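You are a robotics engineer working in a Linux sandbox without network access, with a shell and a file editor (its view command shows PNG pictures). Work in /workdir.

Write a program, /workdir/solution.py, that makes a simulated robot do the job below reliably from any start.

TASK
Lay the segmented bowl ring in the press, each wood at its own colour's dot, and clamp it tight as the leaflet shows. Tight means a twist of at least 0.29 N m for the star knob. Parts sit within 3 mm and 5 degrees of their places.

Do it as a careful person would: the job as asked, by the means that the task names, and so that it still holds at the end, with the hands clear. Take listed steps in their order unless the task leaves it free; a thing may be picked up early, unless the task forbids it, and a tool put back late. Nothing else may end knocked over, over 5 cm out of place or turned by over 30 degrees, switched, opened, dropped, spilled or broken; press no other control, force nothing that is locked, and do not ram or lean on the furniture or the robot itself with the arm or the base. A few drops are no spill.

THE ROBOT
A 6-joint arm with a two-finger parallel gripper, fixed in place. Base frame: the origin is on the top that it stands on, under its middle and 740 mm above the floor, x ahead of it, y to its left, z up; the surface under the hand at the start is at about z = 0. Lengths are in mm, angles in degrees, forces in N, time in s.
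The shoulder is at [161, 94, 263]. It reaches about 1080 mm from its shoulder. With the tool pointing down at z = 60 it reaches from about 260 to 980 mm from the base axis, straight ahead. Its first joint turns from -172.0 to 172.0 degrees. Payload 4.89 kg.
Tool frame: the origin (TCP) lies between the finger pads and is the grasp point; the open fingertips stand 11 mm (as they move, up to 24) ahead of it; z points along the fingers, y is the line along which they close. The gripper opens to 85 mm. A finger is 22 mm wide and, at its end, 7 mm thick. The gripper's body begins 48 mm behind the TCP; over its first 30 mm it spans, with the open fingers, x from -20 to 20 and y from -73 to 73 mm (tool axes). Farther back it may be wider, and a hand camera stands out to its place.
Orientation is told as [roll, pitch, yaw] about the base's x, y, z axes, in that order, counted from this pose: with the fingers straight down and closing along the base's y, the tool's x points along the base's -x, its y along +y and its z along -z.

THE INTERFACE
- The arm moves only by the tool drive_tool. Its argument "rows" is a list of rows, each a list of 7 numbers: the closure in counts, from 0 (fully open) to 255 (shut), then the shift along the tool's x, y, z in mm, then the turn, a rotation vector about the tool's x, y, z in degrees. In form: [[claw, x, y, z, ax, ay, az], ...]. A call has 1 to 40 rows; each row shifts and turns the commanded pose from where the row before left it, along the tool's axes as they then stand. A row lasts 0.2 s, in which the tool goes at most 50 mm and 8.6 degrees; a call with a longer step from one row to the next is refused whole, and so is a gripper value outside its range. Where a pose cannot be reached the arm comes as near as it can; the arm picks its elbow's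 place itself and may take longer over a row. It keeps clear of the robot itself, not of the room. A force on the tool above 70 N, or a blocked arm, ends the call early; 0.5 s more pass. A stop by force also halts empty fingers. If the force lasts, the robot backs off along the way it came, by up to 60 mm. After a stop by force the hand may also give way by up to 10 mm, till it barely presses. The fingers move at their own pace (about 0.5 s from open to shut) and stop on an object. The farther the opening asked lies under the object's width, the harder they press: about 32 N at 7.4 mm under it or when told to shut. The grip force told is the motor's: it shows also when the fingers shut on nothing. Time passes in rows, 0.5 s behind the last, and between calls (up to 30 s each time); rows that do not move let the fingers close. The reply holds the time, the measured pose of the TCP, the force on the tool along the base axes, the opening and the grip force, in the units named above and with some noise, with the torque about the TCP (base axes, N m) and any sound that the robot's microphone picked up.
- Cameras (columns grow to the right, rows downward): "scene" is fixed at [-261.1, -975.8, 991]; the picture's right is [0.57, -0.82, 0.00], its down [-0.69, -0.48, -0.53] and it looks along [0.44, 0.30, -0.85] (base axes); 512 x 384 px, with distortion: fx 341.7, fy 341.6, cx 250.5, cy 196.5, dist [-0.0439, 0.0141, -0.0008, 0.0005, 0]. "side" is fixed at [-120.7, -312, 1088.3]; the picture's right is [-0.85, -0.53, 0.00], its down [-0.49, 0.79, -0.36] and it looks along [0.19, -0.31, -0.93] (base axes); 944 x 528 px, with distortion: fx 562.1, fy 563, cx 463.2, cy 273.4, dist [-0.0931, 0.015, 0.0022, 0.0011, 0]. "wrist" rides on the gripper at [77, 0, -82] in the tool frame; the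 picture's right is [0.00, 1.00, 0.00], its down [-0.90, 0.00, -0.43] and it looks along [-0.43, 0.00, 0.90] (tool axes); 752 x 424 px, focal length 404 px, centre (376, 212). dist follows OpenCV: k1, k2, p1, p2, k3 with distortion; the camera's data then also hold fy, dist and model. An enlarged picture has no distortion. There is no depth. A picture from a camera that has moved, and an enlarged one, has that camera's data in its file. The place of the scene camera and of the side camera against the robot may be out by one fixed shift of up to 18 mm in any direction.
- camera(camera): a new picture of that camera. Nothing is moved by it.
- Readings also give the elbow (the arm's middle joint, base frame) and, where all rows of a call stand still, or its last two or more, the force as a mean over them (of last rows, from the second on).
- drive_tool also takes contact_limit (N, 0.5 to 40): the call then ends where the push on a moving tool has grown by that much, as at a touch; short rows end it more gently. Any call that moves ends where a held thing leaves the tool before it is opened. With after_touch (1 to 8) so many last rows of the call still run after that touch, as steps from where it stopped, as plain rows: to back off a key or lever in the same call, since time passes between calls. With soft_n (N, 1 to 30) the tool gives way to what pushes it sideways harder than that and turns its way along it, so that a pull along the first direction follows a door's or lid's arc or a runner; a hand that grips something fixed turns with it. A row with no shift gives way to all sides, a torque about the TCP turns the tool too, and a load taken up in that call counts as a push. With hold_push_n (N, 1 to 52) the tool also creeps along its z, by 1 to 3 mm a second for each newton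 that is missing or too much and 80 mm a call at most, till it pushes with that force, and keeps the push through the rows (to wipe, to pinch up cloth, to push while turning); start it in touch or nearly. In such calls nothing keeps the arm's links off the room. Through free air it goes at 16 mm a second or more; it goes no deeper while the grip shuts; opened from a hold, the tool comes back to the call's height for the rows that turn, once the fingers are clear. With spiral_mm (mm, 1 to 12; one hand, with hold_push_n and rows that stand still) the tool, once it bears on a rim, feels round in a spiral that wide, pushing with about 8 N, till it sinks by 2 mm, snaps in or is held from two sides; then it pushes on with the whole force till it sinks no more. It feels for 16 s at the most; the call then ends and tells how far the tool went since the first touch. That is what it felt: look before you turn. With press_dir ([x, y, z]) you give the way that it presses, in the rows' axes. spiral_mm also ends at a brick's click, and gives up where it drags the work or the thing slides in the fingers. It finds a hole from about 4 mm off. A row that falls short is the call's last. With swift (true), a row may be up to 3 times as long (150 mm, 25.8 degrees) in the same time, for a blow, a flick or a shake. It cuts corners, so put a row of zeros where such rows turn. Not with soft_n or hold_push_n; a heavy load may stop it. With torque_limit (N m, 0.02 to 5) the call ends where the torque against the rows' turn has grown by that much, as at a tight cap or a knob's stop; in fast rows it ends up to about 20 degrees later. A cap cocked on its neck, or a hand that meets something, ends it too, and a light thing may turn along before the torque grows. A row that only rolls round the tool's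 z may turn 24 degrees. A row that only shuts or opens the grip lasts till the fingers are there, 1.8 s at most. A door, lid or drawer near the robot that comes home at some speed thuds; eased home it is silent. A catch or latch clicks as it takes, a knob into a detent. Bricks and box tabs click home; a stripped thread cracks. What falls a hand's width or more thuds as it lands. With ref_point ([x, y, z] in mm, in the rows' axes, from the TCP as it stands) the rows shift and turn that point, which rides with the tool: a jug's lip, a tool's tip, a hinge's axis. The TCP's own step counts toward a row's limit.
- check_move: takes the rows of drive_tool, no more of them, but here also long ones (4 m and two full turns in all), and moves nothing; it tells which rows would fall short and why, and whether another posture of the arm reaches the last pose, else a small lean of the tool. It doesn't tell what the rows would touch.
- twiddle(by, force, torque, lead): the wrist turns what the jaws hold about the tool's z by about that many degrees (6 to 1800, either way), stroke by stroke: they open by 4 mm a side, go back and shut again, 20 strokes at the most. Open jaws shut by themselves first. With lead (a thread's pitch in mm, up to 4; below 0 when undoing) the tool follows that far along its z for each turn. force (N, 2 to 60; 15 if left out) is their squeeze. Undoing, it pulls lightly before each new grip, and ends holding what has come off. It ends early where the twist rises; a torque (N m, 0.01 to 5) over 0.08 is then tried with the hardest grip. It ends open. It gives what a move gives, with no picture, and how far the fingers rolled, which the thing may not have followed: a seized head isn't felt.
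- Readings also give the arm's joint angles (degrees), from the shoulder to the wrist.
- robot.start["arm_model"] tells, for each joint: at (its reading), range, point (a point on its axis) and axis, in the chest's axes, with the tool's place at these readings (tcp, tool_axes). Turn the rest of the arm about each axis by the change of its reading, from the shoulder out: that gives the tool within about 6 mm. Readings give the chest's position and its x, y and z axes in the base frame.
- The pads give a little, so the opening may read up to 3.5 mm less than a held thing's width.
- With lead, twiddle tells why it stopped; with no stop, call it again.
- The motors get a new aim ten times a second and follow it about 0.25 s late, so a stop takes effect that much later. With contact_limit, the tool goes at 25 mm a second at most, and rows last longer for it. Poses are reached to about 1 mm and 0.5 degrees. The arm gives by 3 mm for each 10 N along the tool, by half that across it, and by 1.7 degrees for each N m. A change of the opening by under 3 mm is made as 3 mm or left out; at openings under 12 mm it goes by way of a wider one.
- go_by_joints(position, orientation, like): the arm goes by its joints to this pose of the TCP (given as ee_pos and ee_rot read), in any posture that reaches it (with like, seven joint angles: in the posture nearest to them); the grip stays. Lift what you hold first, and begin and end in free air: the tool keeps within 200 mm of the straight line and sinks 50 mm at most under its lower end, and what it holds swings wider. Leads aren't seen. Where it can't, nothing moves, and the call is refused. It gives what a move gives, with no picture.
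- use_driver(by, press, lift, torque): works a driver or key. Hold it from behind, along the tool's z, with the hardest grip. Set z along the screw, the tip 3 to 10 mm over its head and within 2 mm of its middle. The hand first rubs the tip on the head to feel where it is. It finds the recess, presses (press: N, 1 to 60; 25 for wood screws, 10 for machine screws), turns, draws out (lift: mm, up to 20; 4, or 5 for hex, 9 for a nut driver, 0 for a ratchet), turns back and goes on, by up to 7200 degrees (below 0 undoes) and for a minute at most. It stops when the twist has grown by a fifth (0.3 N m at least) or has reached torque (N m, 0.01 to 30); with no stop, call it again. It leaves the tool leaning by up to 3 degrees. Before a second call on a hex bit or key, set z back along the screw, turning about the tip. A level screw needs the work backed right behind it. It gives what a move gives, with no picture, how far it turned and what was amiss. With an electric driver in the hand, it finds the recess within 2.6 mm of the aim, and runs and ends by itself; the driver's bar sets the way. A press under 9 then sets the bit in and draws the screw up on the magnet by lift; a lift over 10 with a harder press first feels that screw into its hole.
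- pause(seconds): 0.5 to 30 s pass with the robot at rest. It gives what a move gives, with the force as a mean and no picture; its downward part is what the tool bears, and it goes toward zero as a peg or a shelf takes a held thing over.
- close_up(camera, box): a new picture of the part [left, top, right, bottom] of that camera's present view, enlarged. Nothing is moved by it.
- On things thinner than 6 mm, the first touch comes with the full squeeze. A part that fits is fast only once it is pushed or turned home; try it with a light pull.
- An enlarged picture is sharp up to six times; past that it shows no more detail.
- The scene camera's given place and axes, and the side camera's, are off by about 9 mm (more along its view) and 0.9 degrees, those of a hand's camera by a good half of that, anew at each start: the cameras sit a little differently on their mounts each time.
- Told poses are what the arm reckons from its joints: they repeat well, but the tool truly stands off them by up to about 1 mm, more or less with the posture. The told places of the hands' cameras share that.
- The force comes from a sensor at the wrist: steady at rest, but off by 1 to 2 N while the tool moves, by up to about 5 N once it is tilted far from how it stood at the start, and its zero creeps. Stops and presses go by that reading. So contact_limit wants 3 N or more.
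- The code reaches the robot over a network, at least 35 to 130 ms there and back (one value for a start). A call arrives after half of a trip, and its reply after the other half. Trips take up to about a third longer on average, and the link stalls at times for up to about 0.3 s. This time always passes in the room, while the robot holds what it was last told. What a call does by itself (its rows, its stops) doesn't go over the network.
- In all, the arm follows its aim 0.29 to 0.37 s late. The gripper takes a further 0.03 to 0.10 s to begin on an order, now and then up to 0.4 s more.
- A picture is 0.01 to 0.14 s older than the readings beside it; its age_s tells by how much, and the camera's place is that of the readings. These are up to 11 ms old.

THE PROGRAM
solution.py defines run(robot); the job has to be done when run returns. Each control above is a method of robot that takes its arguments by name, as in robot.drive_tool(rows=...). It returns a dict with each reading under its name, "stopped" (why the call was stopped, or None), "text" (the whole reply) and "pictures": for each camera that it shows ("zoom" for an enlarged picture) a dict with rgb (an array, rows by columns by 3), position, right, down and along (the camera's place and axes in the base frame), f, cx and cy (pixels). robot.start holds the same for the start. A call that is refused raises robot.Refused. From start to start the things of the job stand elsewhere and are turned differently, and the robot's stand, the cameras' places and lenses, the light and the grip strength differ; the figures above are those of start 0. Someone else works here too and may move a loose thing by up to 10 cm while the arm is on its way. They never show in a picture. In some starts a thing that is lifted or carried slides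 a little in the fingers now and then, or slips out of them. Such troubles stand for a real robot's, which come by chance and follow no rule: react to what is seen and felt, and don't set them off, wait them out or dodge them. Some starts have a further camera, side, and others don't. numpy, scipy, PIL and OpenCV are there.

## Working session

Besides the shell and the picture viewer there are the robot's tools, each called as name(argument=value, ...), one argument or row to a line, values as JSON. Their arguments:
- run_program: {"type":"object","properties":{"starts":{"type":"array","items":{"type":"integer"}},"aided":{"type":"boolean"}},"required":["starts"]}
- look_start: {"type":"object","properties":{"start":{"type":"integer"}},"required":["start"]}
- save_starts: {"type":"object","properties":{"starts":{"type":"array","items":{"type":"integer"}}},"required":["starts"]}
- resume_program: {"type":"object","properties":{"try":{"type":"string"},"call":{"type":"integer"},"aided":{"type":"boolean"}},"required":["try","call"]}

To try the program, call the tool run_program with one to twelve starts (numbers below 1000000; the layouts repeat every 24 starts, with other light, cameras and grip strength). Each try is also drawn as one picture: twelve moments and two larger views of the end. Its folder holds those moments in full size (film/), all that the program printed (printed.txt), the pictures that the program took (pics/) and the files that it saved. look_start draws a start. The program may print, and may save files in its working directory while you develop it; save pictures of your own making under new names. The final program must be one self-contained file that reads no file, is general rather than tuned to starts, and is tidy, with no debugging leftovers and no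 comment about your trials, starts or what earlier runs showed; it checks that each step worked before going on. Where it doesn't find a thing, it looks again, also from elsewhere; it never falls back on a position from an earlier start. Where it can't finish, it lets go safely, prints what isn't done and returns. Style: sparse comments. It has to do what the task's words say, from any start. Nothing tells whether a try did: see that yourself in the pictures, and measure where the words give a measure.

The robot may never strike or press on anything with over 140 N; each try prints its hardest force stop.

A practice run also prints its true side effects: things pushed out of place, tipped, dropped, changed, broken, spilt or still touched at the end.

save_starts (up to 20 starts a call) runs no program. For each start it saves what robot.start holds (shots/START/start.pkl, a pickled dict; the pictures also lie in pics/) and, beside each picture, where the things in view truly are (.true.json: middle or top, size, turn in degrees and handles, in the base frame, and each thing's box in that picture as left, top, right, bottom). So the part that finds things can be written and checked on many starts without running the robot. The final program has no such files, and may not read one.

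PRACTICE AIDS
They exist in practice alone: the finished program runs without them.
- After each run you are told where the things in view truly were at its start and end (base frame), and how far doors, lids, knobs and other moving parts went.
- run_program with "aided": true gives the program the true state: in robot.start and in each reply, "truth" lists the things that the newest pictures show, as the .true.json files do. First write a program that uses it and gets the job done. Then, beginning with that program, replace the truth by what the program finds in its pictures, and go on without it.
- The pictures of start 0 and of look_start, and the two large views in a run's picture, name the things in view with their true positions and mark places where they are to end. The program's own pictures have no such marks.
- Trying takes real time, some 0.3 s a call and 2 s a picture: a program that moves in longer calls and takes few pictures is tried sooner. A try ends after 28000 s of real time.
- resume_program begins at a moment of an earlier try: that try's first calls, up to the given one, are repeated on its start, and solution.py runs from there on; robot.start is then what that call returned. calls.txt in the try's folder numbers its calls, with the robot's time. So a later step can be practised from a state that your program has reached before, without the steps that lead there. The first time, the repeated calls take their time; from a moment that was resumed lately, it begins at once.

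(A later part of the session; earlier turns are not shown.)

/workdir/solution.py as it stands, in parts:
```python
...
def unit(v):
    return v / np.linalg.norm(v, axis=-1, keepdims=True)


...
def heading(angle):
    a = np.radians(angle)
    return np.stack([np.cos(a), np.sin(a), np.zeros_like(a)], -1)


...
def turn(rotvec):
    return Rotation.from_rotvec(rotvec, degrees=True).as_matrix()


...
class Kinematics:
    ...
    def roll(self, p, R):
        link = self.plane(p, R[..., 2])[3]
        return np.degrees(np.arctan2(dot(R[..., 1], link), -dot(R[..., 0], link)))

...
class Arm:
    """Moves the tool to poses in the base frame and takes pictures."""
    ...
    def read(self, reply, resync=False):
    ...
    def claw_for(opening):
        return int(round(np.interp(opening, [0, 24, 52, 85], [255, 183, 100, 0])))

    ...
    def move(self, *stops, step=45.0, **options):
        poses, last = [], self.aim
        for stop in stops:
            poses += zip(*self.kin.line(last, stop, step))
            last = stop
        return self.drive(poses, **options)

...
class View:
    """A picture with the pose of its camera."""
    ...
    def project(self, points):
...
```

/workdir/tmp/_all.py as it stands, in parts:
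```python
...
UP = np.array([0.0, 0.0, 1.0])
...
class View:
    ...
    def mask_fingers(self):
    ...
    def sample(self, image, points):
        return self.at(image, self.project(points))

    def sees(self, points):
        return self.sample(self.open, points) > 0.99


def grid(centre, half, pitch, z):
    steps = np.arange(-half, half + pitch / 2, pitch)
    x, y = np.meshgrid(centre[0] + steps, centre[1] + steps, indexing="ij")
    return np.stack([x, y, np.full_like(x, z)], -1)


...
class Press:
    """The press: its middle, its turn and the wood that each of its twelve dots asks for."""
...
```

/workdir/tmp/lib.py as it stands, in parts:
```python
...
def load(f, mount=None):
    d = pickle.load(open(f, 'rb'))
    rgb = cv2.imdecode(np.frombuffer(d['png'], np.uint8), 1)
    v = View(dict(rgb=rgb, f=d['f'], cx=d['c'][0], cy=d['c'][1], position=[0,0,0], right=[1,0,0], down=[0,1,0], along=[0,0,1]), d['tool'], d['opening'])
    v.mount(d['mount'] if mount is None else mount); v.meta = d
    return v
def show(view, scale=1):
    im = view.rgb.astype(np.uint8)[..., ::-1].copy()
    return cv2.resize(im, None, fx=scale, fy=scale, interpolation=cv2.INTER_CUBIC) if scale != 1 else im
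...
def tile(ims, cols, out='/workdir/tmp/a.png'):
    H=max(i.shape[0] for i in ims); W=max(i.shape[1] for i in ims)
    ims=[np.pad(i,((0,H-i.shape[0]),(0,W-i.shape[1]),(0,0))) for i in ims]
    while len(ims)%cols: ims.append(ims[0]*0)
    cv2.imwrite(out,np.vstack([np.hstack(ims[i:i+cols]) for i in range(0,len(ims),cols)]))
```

resume_program(
  try="012_start24",
  call=191,
  aided=true,
)

```text
start 24: the program ran to its end; ended at 471 s after 35 calls; force stops 0; side effects: none; picture: runs/013_start24/film.png
truly, at the start (base frame, mm): maple segment middle [205.0, -798.0, 11.0], turned 91.0 degrees; walnut segment middle [71.0, -793.0, 11.0], turned 58.0 degrees; maple segment middle [336.0, -869.0, 11.0], turned -129.0 degrees; padauk segment middle [398.0, -715.0, 11.0], turned 105.0 degrees; maple segment middle [271.0, -719.0, 11.0], turned -178.0 degrees; walnut segment middle [284.0, -807.0, 11.0], turned 71.0 degrees; maple segment middle [389.0, -798.0, 11.0], turned -158.0 degrees; padauk segment middle [87.0, -716.0, 11.0], turned -65.0 degrees; maple segment middle [184.0, -731.0, 11.0], turned -90.0 degrees; walnut segment middle [29.0, -858.0, 11.0], turned -34.0 degrees; maple segment middle [473.0, -935.0, 11.0], turned -59.0 degrees; padauk segment middle [200.0, -970.0, 11.0], turned -156.0 degrees; pressure disc middle [322.0, -314.0, 16.0], turned 84.0 degrees; steel collar middle [45.0, -597.0, 5.0], turned 79.0 degrees; star knob middle [109.0, -242.0, 12.0], turned -113.0 degrees; green pencil middle [289.0, -65.0, 86.0], turned 90.0 degrees
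truly, at the end (base frame, mm): maple segment middle [187.0, -576.0, 29.0], turned -150.0 degrees; walnut segment middle [177.0, -539.0, 29.0], turned 180.0 degrees; maple segment middle [250.0, -613.0, 29.0], turned -90.0 degrees; padauk segment middle [323.0, -541.0, 29.0], turned 0.0 degrees; maple segment middle [251.0, -467.0, 29.0], turned 90.0 degrees; walnut segment middle [287.0, -477.0, 29.0], turned 60.0 degrees; maple segment middle [187.0, -503.0, 29.0], turned 150.0 degrees; padauk segment middle [214.0, -476.0, 29.0], turned 119.0 degrees; maple segment middle [314.0, -503.0, 29.0], turned 30.0 degrees; walnut segment middle [288.0, -602.0, 29.0], turned -60.0 degrees; maple segment middle [473.0, -935.0, 11.0], turned -59.0 degrees; padauk segment middle [200.0, -970.0, 11.0], turned -156.0 degrees; pressure disc middle [250.0, -540.0, 56.0], turned 169.0 degrees; steel collar middle [251.0, -539.0, 77.0], turned 84.0 degrees; star knob middle [250.0, -540.0, 94.0], turned 158.0 degrees; segment press leaflet middle [548.0, -633.0, 133.0], turned -91.0 degrees
0.06, 0.06] w 49.9 39.0
1 None [ 250.3 -539.6  111.6] -119.9 F [0.1, 0.3, 0.5] T [-0.06, 0.04, 0.04] w 49.9 39.4
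2 None [ 250.3 -539.6  111.6] -104.7 F [-0.2, 0.2, 0.5] T [-0.07, -0.02, 0.05] w 49.9 40.0
3 None [ 250.3 -539.6  111.5] -89.7 F [-0.1, 0.7, 0.6] T [-0.12, -0.02, 0.04] w 49.9 40.1
4 None [ 250.3 -539.6  111.4] -74.7 F [1.8, -3.0, 0.7] T [0.01, -0.02, 0.05] w 49.9 39.8
5 None [ 250.3 -539.6  111.4] -59.5 F [2.0, -2.4, -0.1] T [-0.02, 0.03, 0.05] w 49.9 39.4
6 None [ 250.3 -539.6  111.3] -44.6 F [2.1, -2.4, 0.4] T [-0.04, 0.02, 0.04] w 49.9 39.4
7 None [ 250.3 -539.6  111.2] -29.6 F [0.8, -2.9, 0.4] T [0.12, -0.3, 0.05] w 49.9 40.1
8 None [ 250.2 -539.6  111.2] -14.8 F [2.0, -2.7, 0.6] T [0.02, -0.07, 0.06] w 49.9 39.5
9 None [ 250.3 -539.5  111.1] 0.3 F [2.1, -2.8, 0.5] T [-0.02, -0.28, 0.04] w 49.9 39.6
10 None [ 250.3 -539.5  111.1] 15.3 F [1.9, -2.8, 0.5] T [-0.05, 0.32, 0.04] w 49.9 39.8
11 None [ 250.3 -539.5  111. ] 30.6 F [2.0, -3.1, 0.5] T [0.05, -0.08, 0.05] w 49.9 39.6
12 None [ 250.3 -539.5  110.9] 45.5 F [2.5, -2.3, 0.3] T [-0.18, 0.17, 0.05] w 49.9 39.8
13 None [ 250.4 -539.5  110.9] 60.3 F [2.5, -2.5, 0.6] T [-0.05, 0.03, 0.05] w 49.9 40.2
14 None [ 250.3 -539.6  110.8] 75.3 F [4.3, -5.9, 0.2] T [-0.14, 0.13, 0.05] w 49.9 39.9
15 None [ 250.3 -539.6  110.8] 90.3 F [4.3, -6.3, 0.4] T [-0.02, 0.04, 0.06] w 49.9 39.6
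16 None [ 250.4 -539.8  110.5] 105.2 F [4.1, -6.0, 0.6] T [-0.26, -0.08, 0.1] w 49.9 39.6
17 None [ 250.4 -539.8  110.4] 120.4 F [4.0, -5.6, 0.3] T [-0.25, -0.15, 0.15] w 49.9 39.2
18 None [ 250.4 -539.8  110.4] 135.1 F [4.6, -5.9, 0.9] T [-0.08, -0.27, 0.22] w 49.9 39.3
19 None [ 250.4 -539.7  110.3] 149.9 F [2.7, -8.9, -1.3] T [-0.18, -0.28, 0.24] w 49.9 39.4
back None [ 249.  -537.8  112.2] -149.6 F [0.0, 0.3, 0.5] T [-0.07, 0.0, 0.01] w 59.5 0.0
near None [ 249.9 -538.2  113.1] -149.6 F [2.2, -0.8, -0.3] T [-0.06, -0.04, 0.01] w 51.8 1.5
shut None [ 250.5 -538.7  113.6] -149.7 F [7.3, -4.2, 0.3] T [-0.19, 0.04, 0.05] w 49.9 40.1
0 None [ 250.9 -538.8  113.5] -135.6 F [5.7, -1.1, 3.7] T [-0.16, -0.15, 0.67] w 49.9 39.4
1 None [ 250.  -539.8  113.1] -120.2 F [2.7, -1.2, 6.3] T [0.05, -0.17, 0.42] w 48.3 34.9
2 None [ 250.1 -539.7  113. ] -106.1 F [4.4, -2.4, 3.6] T [-0.2, 0.03, 1.1] w 48.3 34.8
open None [ 250.2 -539.7  112.9] -106.0 F [0.1, 0.4, 0.5] T [-0.07, 0.02, 0.0] w 59.5 0.1
[{'name': 'star knob', 'centre': [250.0, -540.0, 94.0], 'size': [50.0, 50.0, 24.0], 'yaw': 158.0, 'tilt': 0, 'foot_top_z': [82.0, 106.0]}]
```

```bash
cd /workdir && cut -c1-200 runs/013_start24/printed.txt | head -40
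```

```text
150.2946010566023
back None [ 250.  -539.5  111.5] -149.5 F [-0.1, 0.4, 0.5] T [-0.07, -0.02, 0.01] w 59.5 0.1
near None [ 250.  -539.5  111.5] -149.5 F [-0.1, 0.3, 0.3] T [-0.06, -0.02, 0.01] w 51.5 0.0
shut None [ 250.3 -539.6  111.7] -149.5 F [-0.1, 0.2, 0.3] T [-0.06, 0.0, 0.01] w 49.9 39.8
0 None [ 250.3 -539.6  111.7] -134.6 F [-0.5, 0.6, 0.6] T [-0.12, -0.06, 0.06] w 49.9 39.0
1 None [ 250.3 -539.6  111.6] -119.9 F [0.1, 0.3, 0.5] T [-0.06, 0.04, 0.04] w 49.9 39.4
2 None [ 250.3 -539.6  111.6] -104.7 F [-0.2, 0.2, 0.5] T [-0.07, -0.02, 0.05] w 49.9 40.0
3 None [ 250.3 -539.6  111.5] -89.7 F [-0.1, 0.7, 0.6] T [-0.12, -0.02, 0.04] w 49.9 40.1
4 None [ 250.3 -539.6  111.4] -74.7 F [1.8, -3.0, 0.7] T [0.01, -0.02, 0.05] w 49.9 39.8
5 None [ 250.3 -539.6  111.4] -59.5 F [2.0, -2.4, -0.1] T [-0.02, 0.03, 0.05] w 49.9 39.4
6 None [ 250.3 -539.6  111.3] -44.6 F [2.1, -2.4, 0.4] T [-0.04, 0.02, 0.04] w 49.9 39.4
7 None [ 250.3 -539.6  111.2] -29.6 F [0.8, -2.9, 0.4] T [0.12, -0.3, 0.05] w 49.9 40.1
8 None [ 250.2 -539.6  111.2] -14.8 F [2.0, -2.7, 0.6] T [0.02, -0.07, 0.06] w 49.9 39.5
9 None [ 250.3 -539.5  111.1] 0.3 F [2.1, -2.8, 0.5] T [-0.02, -0.28, 0.04] w 49.9 39.6
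10 None [ 250.3 -539.5  111.1] 15.3 F [1.9, -2.8, 0.5] T [-0.05, 0.32, 0.04] w 49.9 39.8
11 None [ 250.3 -539.5  111. ] 30.6 F [2.0, -3.1, 0.5] T [0.05, -0.08, 0.05] w 49.9 39.6
12 None [ 250.3 -539.5  110.9] 45.5 F [2.5, -2.3, 0.3] T [-0.18, 0.17, 0.05] w 49.9 39.8
13 None [ 250.4 -539.5  110.9] 60.3 F [2.5, -2.5, 0.6] T [-0.05, 0.03, 0.05] w 49.9 40.2
14 None [ 250.3 -539.6  110.8] 75.3 F [4.3, -5.9, 0.2] T [-0.14, 0.13, 0.05] w 49.9 39.9
15 None [ 250.3 -539.6  110.8] 90.3 F [4.3, -6.3, 0.4] T [-0.02, 0.04, 0.06] w 49.9 39.6
16 None [ 250.4 -539.8  110.5] 105.2 F [4.1, -6.0, 0.6] T [-0.26, -0.08, 0.1] w 49.9 39.6
17 None [ 250.4 -539.8  110.4] 120.4 F [4.0, -5.6, 0.3] T [-0.25, -0.15, 0.15] w 49.9 39.2
18 None [ 250.4 -539.8  110.4] 135.1 F [4.6, -5.9, 0.9] T [-0.08, -0.27, 0.22] w 49.9 39.3
19 None [ 250.4 -539.7  110.3] 149.9 F [2.7, -8.9, -1.3] T [-0.18, -0.28, 0.24] w 49.9 39.4
back None [ 249.  -537.8  112.2] -149.6 F [0.0, 0.3, 0.5] T [-0.07, 0.0, 0.01] w 59.5 0.0
near None [ 249.9 -538.2  113.1] -149.6 F [2.2, -0.8, -0.3] T [-0.06, -0.04, 0.01] w 51.8 1.5
shut None [ 250.5 -538.7  113.6] -149.7 F [7.3, -4.2, 0.3] T [-0.19, 0.04, 0.05] w 49.9 40.1
0 None [ 250.9 -538.8  113.5] -135.6 F [5.7, -1.1, 3.7] T [-0.16, -0.15, 0.67] w 49.9 39.4
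1 None [ 250.  -539.8  113.1] -120.2 F [2.7, -1.2, 6.3] T [0.05, -0.17, 0.42] w 48.3 34.9
2 None [ 250.1 -539.7  113. ] -106.1 F [4.4, -2.4, 3.6] T [-0.2, 0.03, 1.1] w 48.3 34.8
open None [ 250.2 -539.7  112.9] -106.0 F [0.1, 0.4, 0.5] T [-0.07, 0.02, 0.0] w 59.5 0.1
[{'name': 'star knob', 'centre': [250.0, -540.0, 94.0], 'size': [50.0, 50.0, 24.0], 'yaw': 158.0, 'tilt': 0, 'foot_top_z': [82.0, 106.0]}]
```

```bash
cd /workdir && cat > src/dev_try3.py <<'EOF'
import pickle
def run(robot):
    arm = Arm(robot); kin = arm.kin
    sc = View(robot.start['pictures']['scene'])
    p = np.array([130., -640, 520]); out = []
    for facing, opening in ((-35, 85), (55, 85), (55, 24), (55, 45)):
        z = unit(np.cross(unit(p - sc.p), heading(np.array(-50.)))); z *= -np.sign(z[2])
        view_dir = unit(p - sc.p); side = np.cross(z, view_dir)
        x = side if facing < 0 else -view_dir
        R = np.stack([x, np.cross(z, x), z], -1)
        if abs(kin.roll(p, R)) > 170: R = R @ turn([0, 0, 180])
        arm.claw = arm.claw_for(opening)
        print(arm.move((p, R)), arm.width)
        c = sc.project(p - 90 * z)
        pic = robot.close_up(camera='scene', box=[int(c[0] - 100), int(c[1] - 100), int(c[0] + 100), int(c[1] + 100)])['pictures']['zoom']
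        out.append((dict(pic), arm.p, arm.R, arm.width))
    pickle.dump(out, open('hand.pkl', 'wb'))
EOF
cat src/[a-d]_*.py src/dev_try3.py > solution.py
```

```text
(no output)
```

run_program(
  starts=[24],
  aided=true,
)

```text
start 24: the program crashed; ended at 4 s after 2 calls; force stops 0; side effects: none; picture: runs/014_start24/film.png
truly, at the start (base frame, mm): maple segment middle [205.0, -798.0, 11.0], turned 91.0 degrees; walnut segment middle [71.0, -793.0, 11.0], turned 58.0 degrees; maple segment middle [336.0, -869.0, 11.0], turned -129.0 degrees; padauk segment middle [398.0, -715.0, 11.0], turned 105.0 degrees; maple segment middle [271.0, -719.0, 11.0], turned -178.0 degrees; walnut segment middle [284.0, -807.0, 11.0], turned 71.0 degrees; maple segment middle [389.0, -798.0, 11.0], turned -158.0 degrees; padauk segment middle [87.0, -716.0, 11.0], turned -65.0 degrees; maple segment middle [184.0, -731.0, 11.0], turned -90.0 degrees; walnut segment middle [29.0, -858.0, 11.0], turned -34.0 degrees; maple segment middle [473.0, -935.0, 11.0], turned -59.0 degrees; padauk segment middle [200.0, -970.0, 11.0], turned -156.0 degrees; pressure disc middle [322.0, -314.0, 16.0], turned 84.0 degrees; steel collar middle [45.0, -597.0, 5.0], turned 79.0 degrees; star knob middle [109.0, -242.0, 12.0], turned -113.0 degrees; green pencil middle [289.0, -65.0, 86.0], turned 90.0 degrees
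truly, at the end (base frame, mm): maple segment middle [205.0, -798.0, 11.0], turned 91.0 degrees; walnut segment middle [71.0, -793.0, 11.0], turned 58.0 degrees; maple segment middle [336.0, -869.0, 11.0], turned -129.0 degrees; padauk segment middle [398.0, -715.0, 11.0], turned 105.0 degrees; maple segment middle [271.0, -719.0, 11.0], turned -178.0 degrees; walnut segment middle [284.0, -807.0, 11.0], turned 71.0 degrees; maple segment middle [389.0, -798.0, 11.0], turned -158.0 degrees; padauk segment middle [87.0, -716.0, 11.0], turned -65.0 degrees; maple segment middle [184.0, -731.0, 11.0], turned -90.0 degrees; walnut segment middle [29.0, -858.0, 11.0], turned -34.0 degrees; maple segment middle [473.0, -935.0, 11.0], turned -59.0 degrees; padauk segment middle [200.0, -970.0, 11.0], turned -156.0 degrees; pressure disc middle [322.0, -314.0, 16.0], turned 84.0 degrees; steel collar middle [45.0, -597.0, 5.0], turned 79.0 degrees; star knob middle [109.0, -242.0, 12.0], turned -113.0 degrees
fell short 85.1
Traceback (most recent call last):
  File "solution.py", line 385, in run
    pic = robot.close_up(camera='scene', box=[int(c[0] - 100), int(c[1] - 100), int(c[0] + 100), int(c[1] + 100)])['pictures']['zoom']
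          ~~~~~~~~~~~~~~^^^^^^^^^^^^^^^^^^^^^^^^^^^^^^^^^^^^^^^^^^^^^^^^^^^^^^^^^^^^^^^^^^^^^^^^^^^^^^^^^^^^^^^^^^
Refused: -45 is not a number from 0 to 384
```

```bash
cd /workdir/tmp && cat > t4.py <<'EOF'
from lib import *
ims=[]
for pic,p,R,w in pickle.load(open('/workdir/runs/014_start24/hand.pkl','rb')):
    v=View(pic); d=unit(p-v.p)
    ax=0 if abs(R[:,0]@d)<0.5 else 1
    a,b=np.meshgrid(np.arange(-130,130,0.66),np.arange(-260,50,0.66))
    im=np.clip(v.sample(v.rgb,p+a[...,None]*R[:,ax]+b[...,None]*R[:,2])[...,::-1]/255,0,1)**0.55*255
    im=im.astype(np.uint8).copy()
    for g in range(-120,130,20):
        x=int((g+130)/0.66); im[::4,x]=(0,255,0); cv2.putText(im,str(g),(x-10,10),0,0.3,(0,255,255),1)
    for g in range(-240,50,20):
        y=int((g+260)/0.66); im[y,::4]=(0,255,0); cv2.putText(im,str(g),(0,y),0,0.3,(0,255,255),1)
    ims.append(im)
tile(ims,4)
EOF
python t4.py
```

```text
Traceback (most recent call last):
  File "/workdir/tmp/t4.py", line 3, in <module>
    for pic,p,R,w in pickle.load(open('/workdir/runs/014_start24/hand.pkl','rb')):
                                 ~~~~^^^^^^^^^^^^^^^^^^^^^^^^^^^^^^^^^^^^^^^^^^^
FileNotFoundError: [Errno 2] No such file or directory: '/workdir/runs/014_start24/hand.pkl'
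```

View /workdir/tmp/a.png

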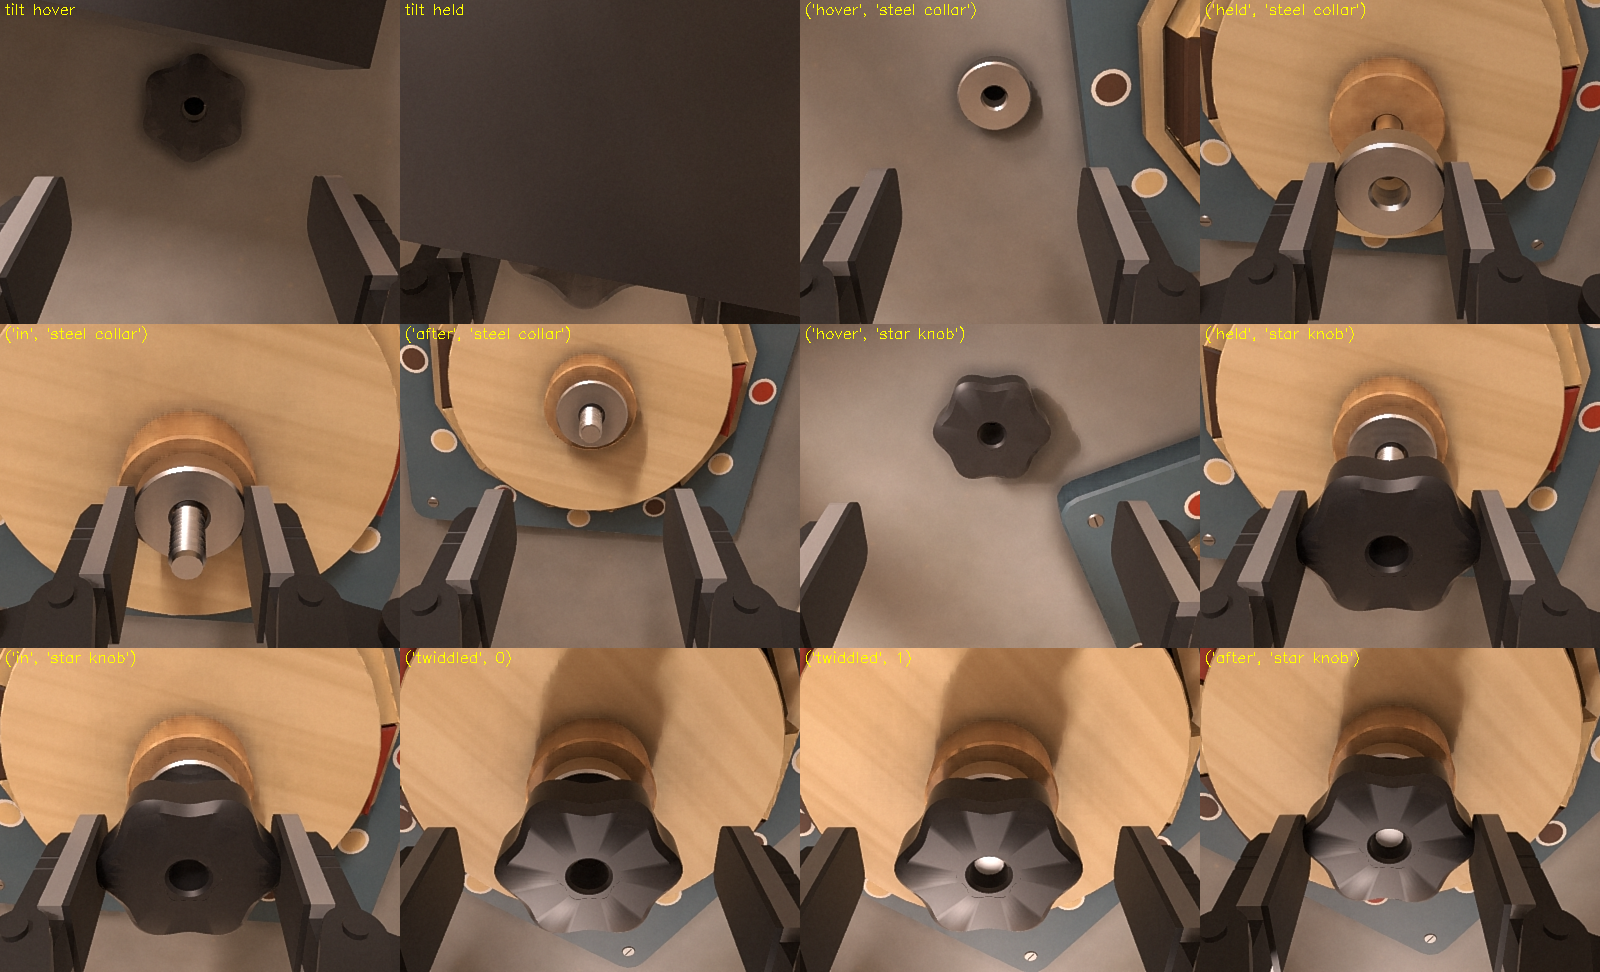

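```bash
cd /workdir && python - <<'EOF'
s=open('src/dev_try3.py').read()
s=s.replace("p = np.array([130., -640, 520])","p = np.array([130., -850, 400])").replace("z = unit(np.cross(unit(p - sc.p), heading(np.array(-50.)))); z *= -np.sign(z[2])","z = heading(np.array(-65.)); d = unit(p - sc.p); z = unit(z - (z @ d) * d)")
s=s.replace("box=[int(c[0] - 100), int(c[1] - 100), int(c[0] + 100), int(c[1] + 100)]","box=[int(max(c[0] - 100,0)), int(max(c[1] - 90,0)), int(min(c[0] + 100,512)), int(min(c[1] + 90,384))]")
s=s.replace("x = side if facing < 0 else -view_dir","x = side if facing < 0 else view_dir")
open('src/dev_try3.py','w').write(s)
EOF
cat src/[a-d]_*.py src/dev_try3.py > solution.py; sed -i 's/014_start24/015_start24/' tmp/t4.py
```

```text
(no output)
```

run_program(
  starts=[24],
  aided=true,
)

```text
start 24: the program ran to its end; ended at 16 s after 9 calls; force stops 0; side effects: none; picture: runs/015_start24/film.png
truly, at the start (base frame, mm): maple segment middle [205.0, -798.0, 11.0], turned 91.0 degrees; walnut segment middle [71.0, -793.0, 11.0], turned 58.0 degrees; maple segment middle [336.0, -869.0, 11.0], turned -129.0 degrees; padauk segment middle [398.0, -715.0, 11.0], turned 105.0 degrees; maple segment middle [271.0, -719.0, 11.0], turned -178.0 degrees; walnut segment middle [284.0, -807.0, 11.0], turned 71.0 degrees; maple segment middle [389.0, -798.0, 11.0], turned -158.0 degrees; padauk segment middle [87.0, -716.0, 11.0], turned -65.0 degrees; maple segment middle [184.0, -731.0, 11.0], turned -90.0 degrees; walnut segment middle [29.0, -858.0, 11.0], turned -34.0 degrees; maple segment middle [473.0, -935.0, 11.0], turned -59.0 degrees; padauk segment middle [200.0, -970.0, 11.0], turned -156.0 degrees; pressure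 disc middle [322.0, -314.0, 16.0], turned 84.0 degrees; steel collar middle [45.0, -597.0, 5.0], turned 79.0 degrees; star knob middle [109.0, -242.0, 12.0], turned -113.0 degrees; green pencil middle [289.0, -65.0, 86.0], turned 90.0 degrees
truly, at the end (base frame, mm): maple segment middle [205.0, -798.0, 11.0], turned 91.0 degrees; walnut segment middle [71.0, -793.0, 11.0], turned 58.0 degrees; maple segment middle [336.0, -869.0, 11.0], turned -129.0 degrees; padauk segment middle [398.0, -715.0, 11.0], turned 105.0 degrees; maple segment middle [271.0, -719.0, 11.0], turned -178.0 degrees; walnut segment middle [284.0, -807.0, 11.0], turned 71.0 degrees; maple segment middle [389.0, -798.0, 11.0], turned -158.0 degrees; padauk segment middle [87.0, -716.0, 11.0], turned -65.0 degrees; maple segment middle [184.0, -731.0, 11.0], turned -90.0 degrees; walnut segment middle [29.0, -858.0, 11.0], turned -34.0 degrees; maple segment middle [473.0, -935.0, 11.0], turned -59.0 degrees; padauk segment middle [200.0, -970.0, 11.0], turned -156.0 degrees; pressure disc middle [322.0, -314.0, 16.0], turned 84.0 degrees; steel collar middle [45.0, -597.0, 5.0], turned 79.0 degrees; star knob middle [109.0, -242.0, 12.0], turned -113.0 degrees
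fell short 85.1
None 85.1
None 24.0
None 45.1
```

```bash
cd /workdir/tmp && rm a.png; python t4.py
```

```text
(no output)
```

View /workdir/tmp/a.png

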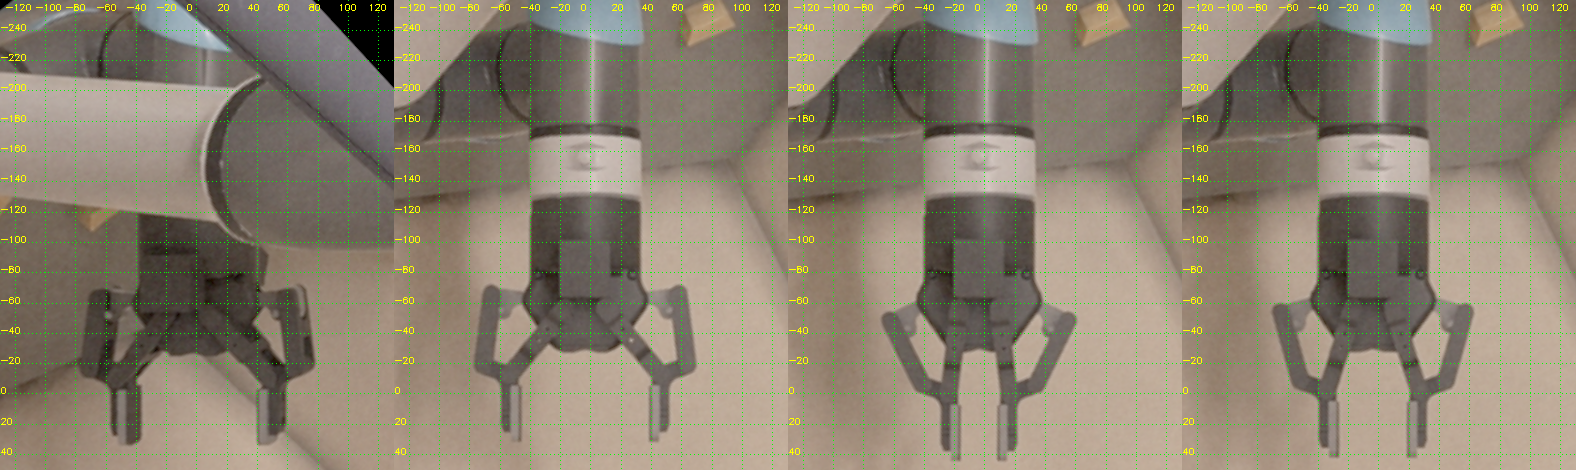

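```bash
cd /workdir/tmp && cat >> lib.py <<'EOF'
def dataset(s):
    mount, pv = pickle.load(open('/workdir/tmp/cal.pkl','rb'))[s]
    press = Press.__new__(Press); vars(press).update(pv)
    known = pickle.load(open(f'/workdir/runs/008_start{s}/known.pkl','rb'))[0]
    return [load(f, mount) for f in sorted(glob.glob(f'/workdir/runs/008_start{s}/v_*.pkl'))], press, list(known.values())
EOF
cat > t5.py <<'EOF'
from lib import *
ims=[]
for s in (24,28,33,41,44):
    views,press,things=dataset(s)
    im=np.zeros((400,500,3),np.uint8); im2=np.zeros((300,500,3),np.uint8)
    for v in views:
        v.mask_fingers(); tr=v.meta['truth']
        pts=grid(press.centre,450,6,0).reshape(-1,3); 
        ok=v.sees(pts)&(np.linalg.norm(pts-press.centre,axis=1)>200)
        along=heading(np.array(0. if s not in (33,44) else 45.)); d=(pts-press.centre)
        ok&=(d@along<130)&(d@along>-230)&(d@np.cross(UP,along)<300)
        for t in tr:
            ok&=np.linalg.norm(pts[:,:2]-t['centre'][:2],axis=1)>(45 if t['size'][0]<100 else 110)
        sets=[(v.sample(v.log,pts[ok]),(150,150,150))] if ok.any() else []
        for t in tr:
            col={'map':(0,255,255),'wal':(0,120,255),'pad':(0,0,255),'pre':(0,255,0),'sta':(255,0,255),'ste':(255,255,0)}.get(t['name'][:3])
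            if col:
                r={'pre':55,'sta':14,'ste':12}.get(t['name'][:3],7)
                q=np.array(t['centre'])+r*heading(np.arange(0,360,15.))+(t['size'][2]/2-3)*UP*(r!=55); q=q[v.sees(q)]
                if len(q): sets.append((v.sample(v.log,q),col))
        for L,col in sets:
            x=np.clip((L[:,0]-L[:,1]+0.2)*330,0,499).astype(int); y=np.clip(399-(L[:,1]-L[:,2]+0.2)*400,0,399).astype(int); im[y,x]=col
            y=np.clip(299-(L[:,1]-2.5)*100,0,299).astype(int); im2[y,x]=col
    for i in (im,im2): i[::6,66]=255; i[::6,66+165]=255; i[::6,66+330]=255
    im[319,::6]=255; im[119,::6]=255; im2[149,::6]=255
    ims.append(cv2.resize(np.vstack([im,im2]),None,fx=0.7,fy=0.7,interpolation=cv2.INTER_AREA)*1)
tile([np.clip(i*2.,0,255).astype(np.uint8) for i in ims],5)
EOF
python t5.py
```

```text
(no output)
```

View /workdir/tmp/a.png

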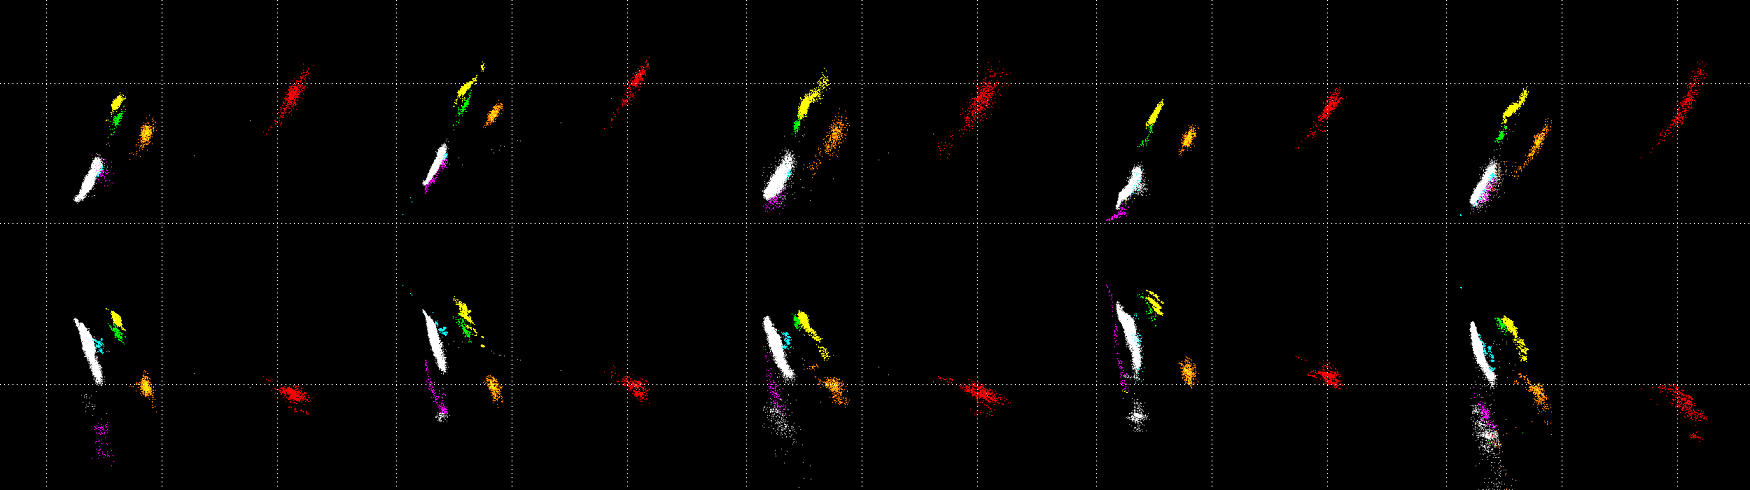

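```bash
cd /workdir/tmp && cat > t3.py <<'EOF'
from lib import *
ims=[]
for f in sorted(glob.glob('/workdir/runs/009_start24/v_*.pkl')):
    v=load(f); n=v.meta['note']
    if n and (n[1],n[2]) in (('padauk',4),('walnut',2),('maple',1)) and n[0]=='held':
        im=show(v)[190:390,300:440]; im=(255*(im/255.)**0.7).astype(np.uint8)
        ims.append(cv2.resize(im,None,fx=3.5,fy=3.5,interpolation=cv2.INTER_CUBIC))
tile(ims,3)
EOF
python t3.py
```

```text
(no output)
```

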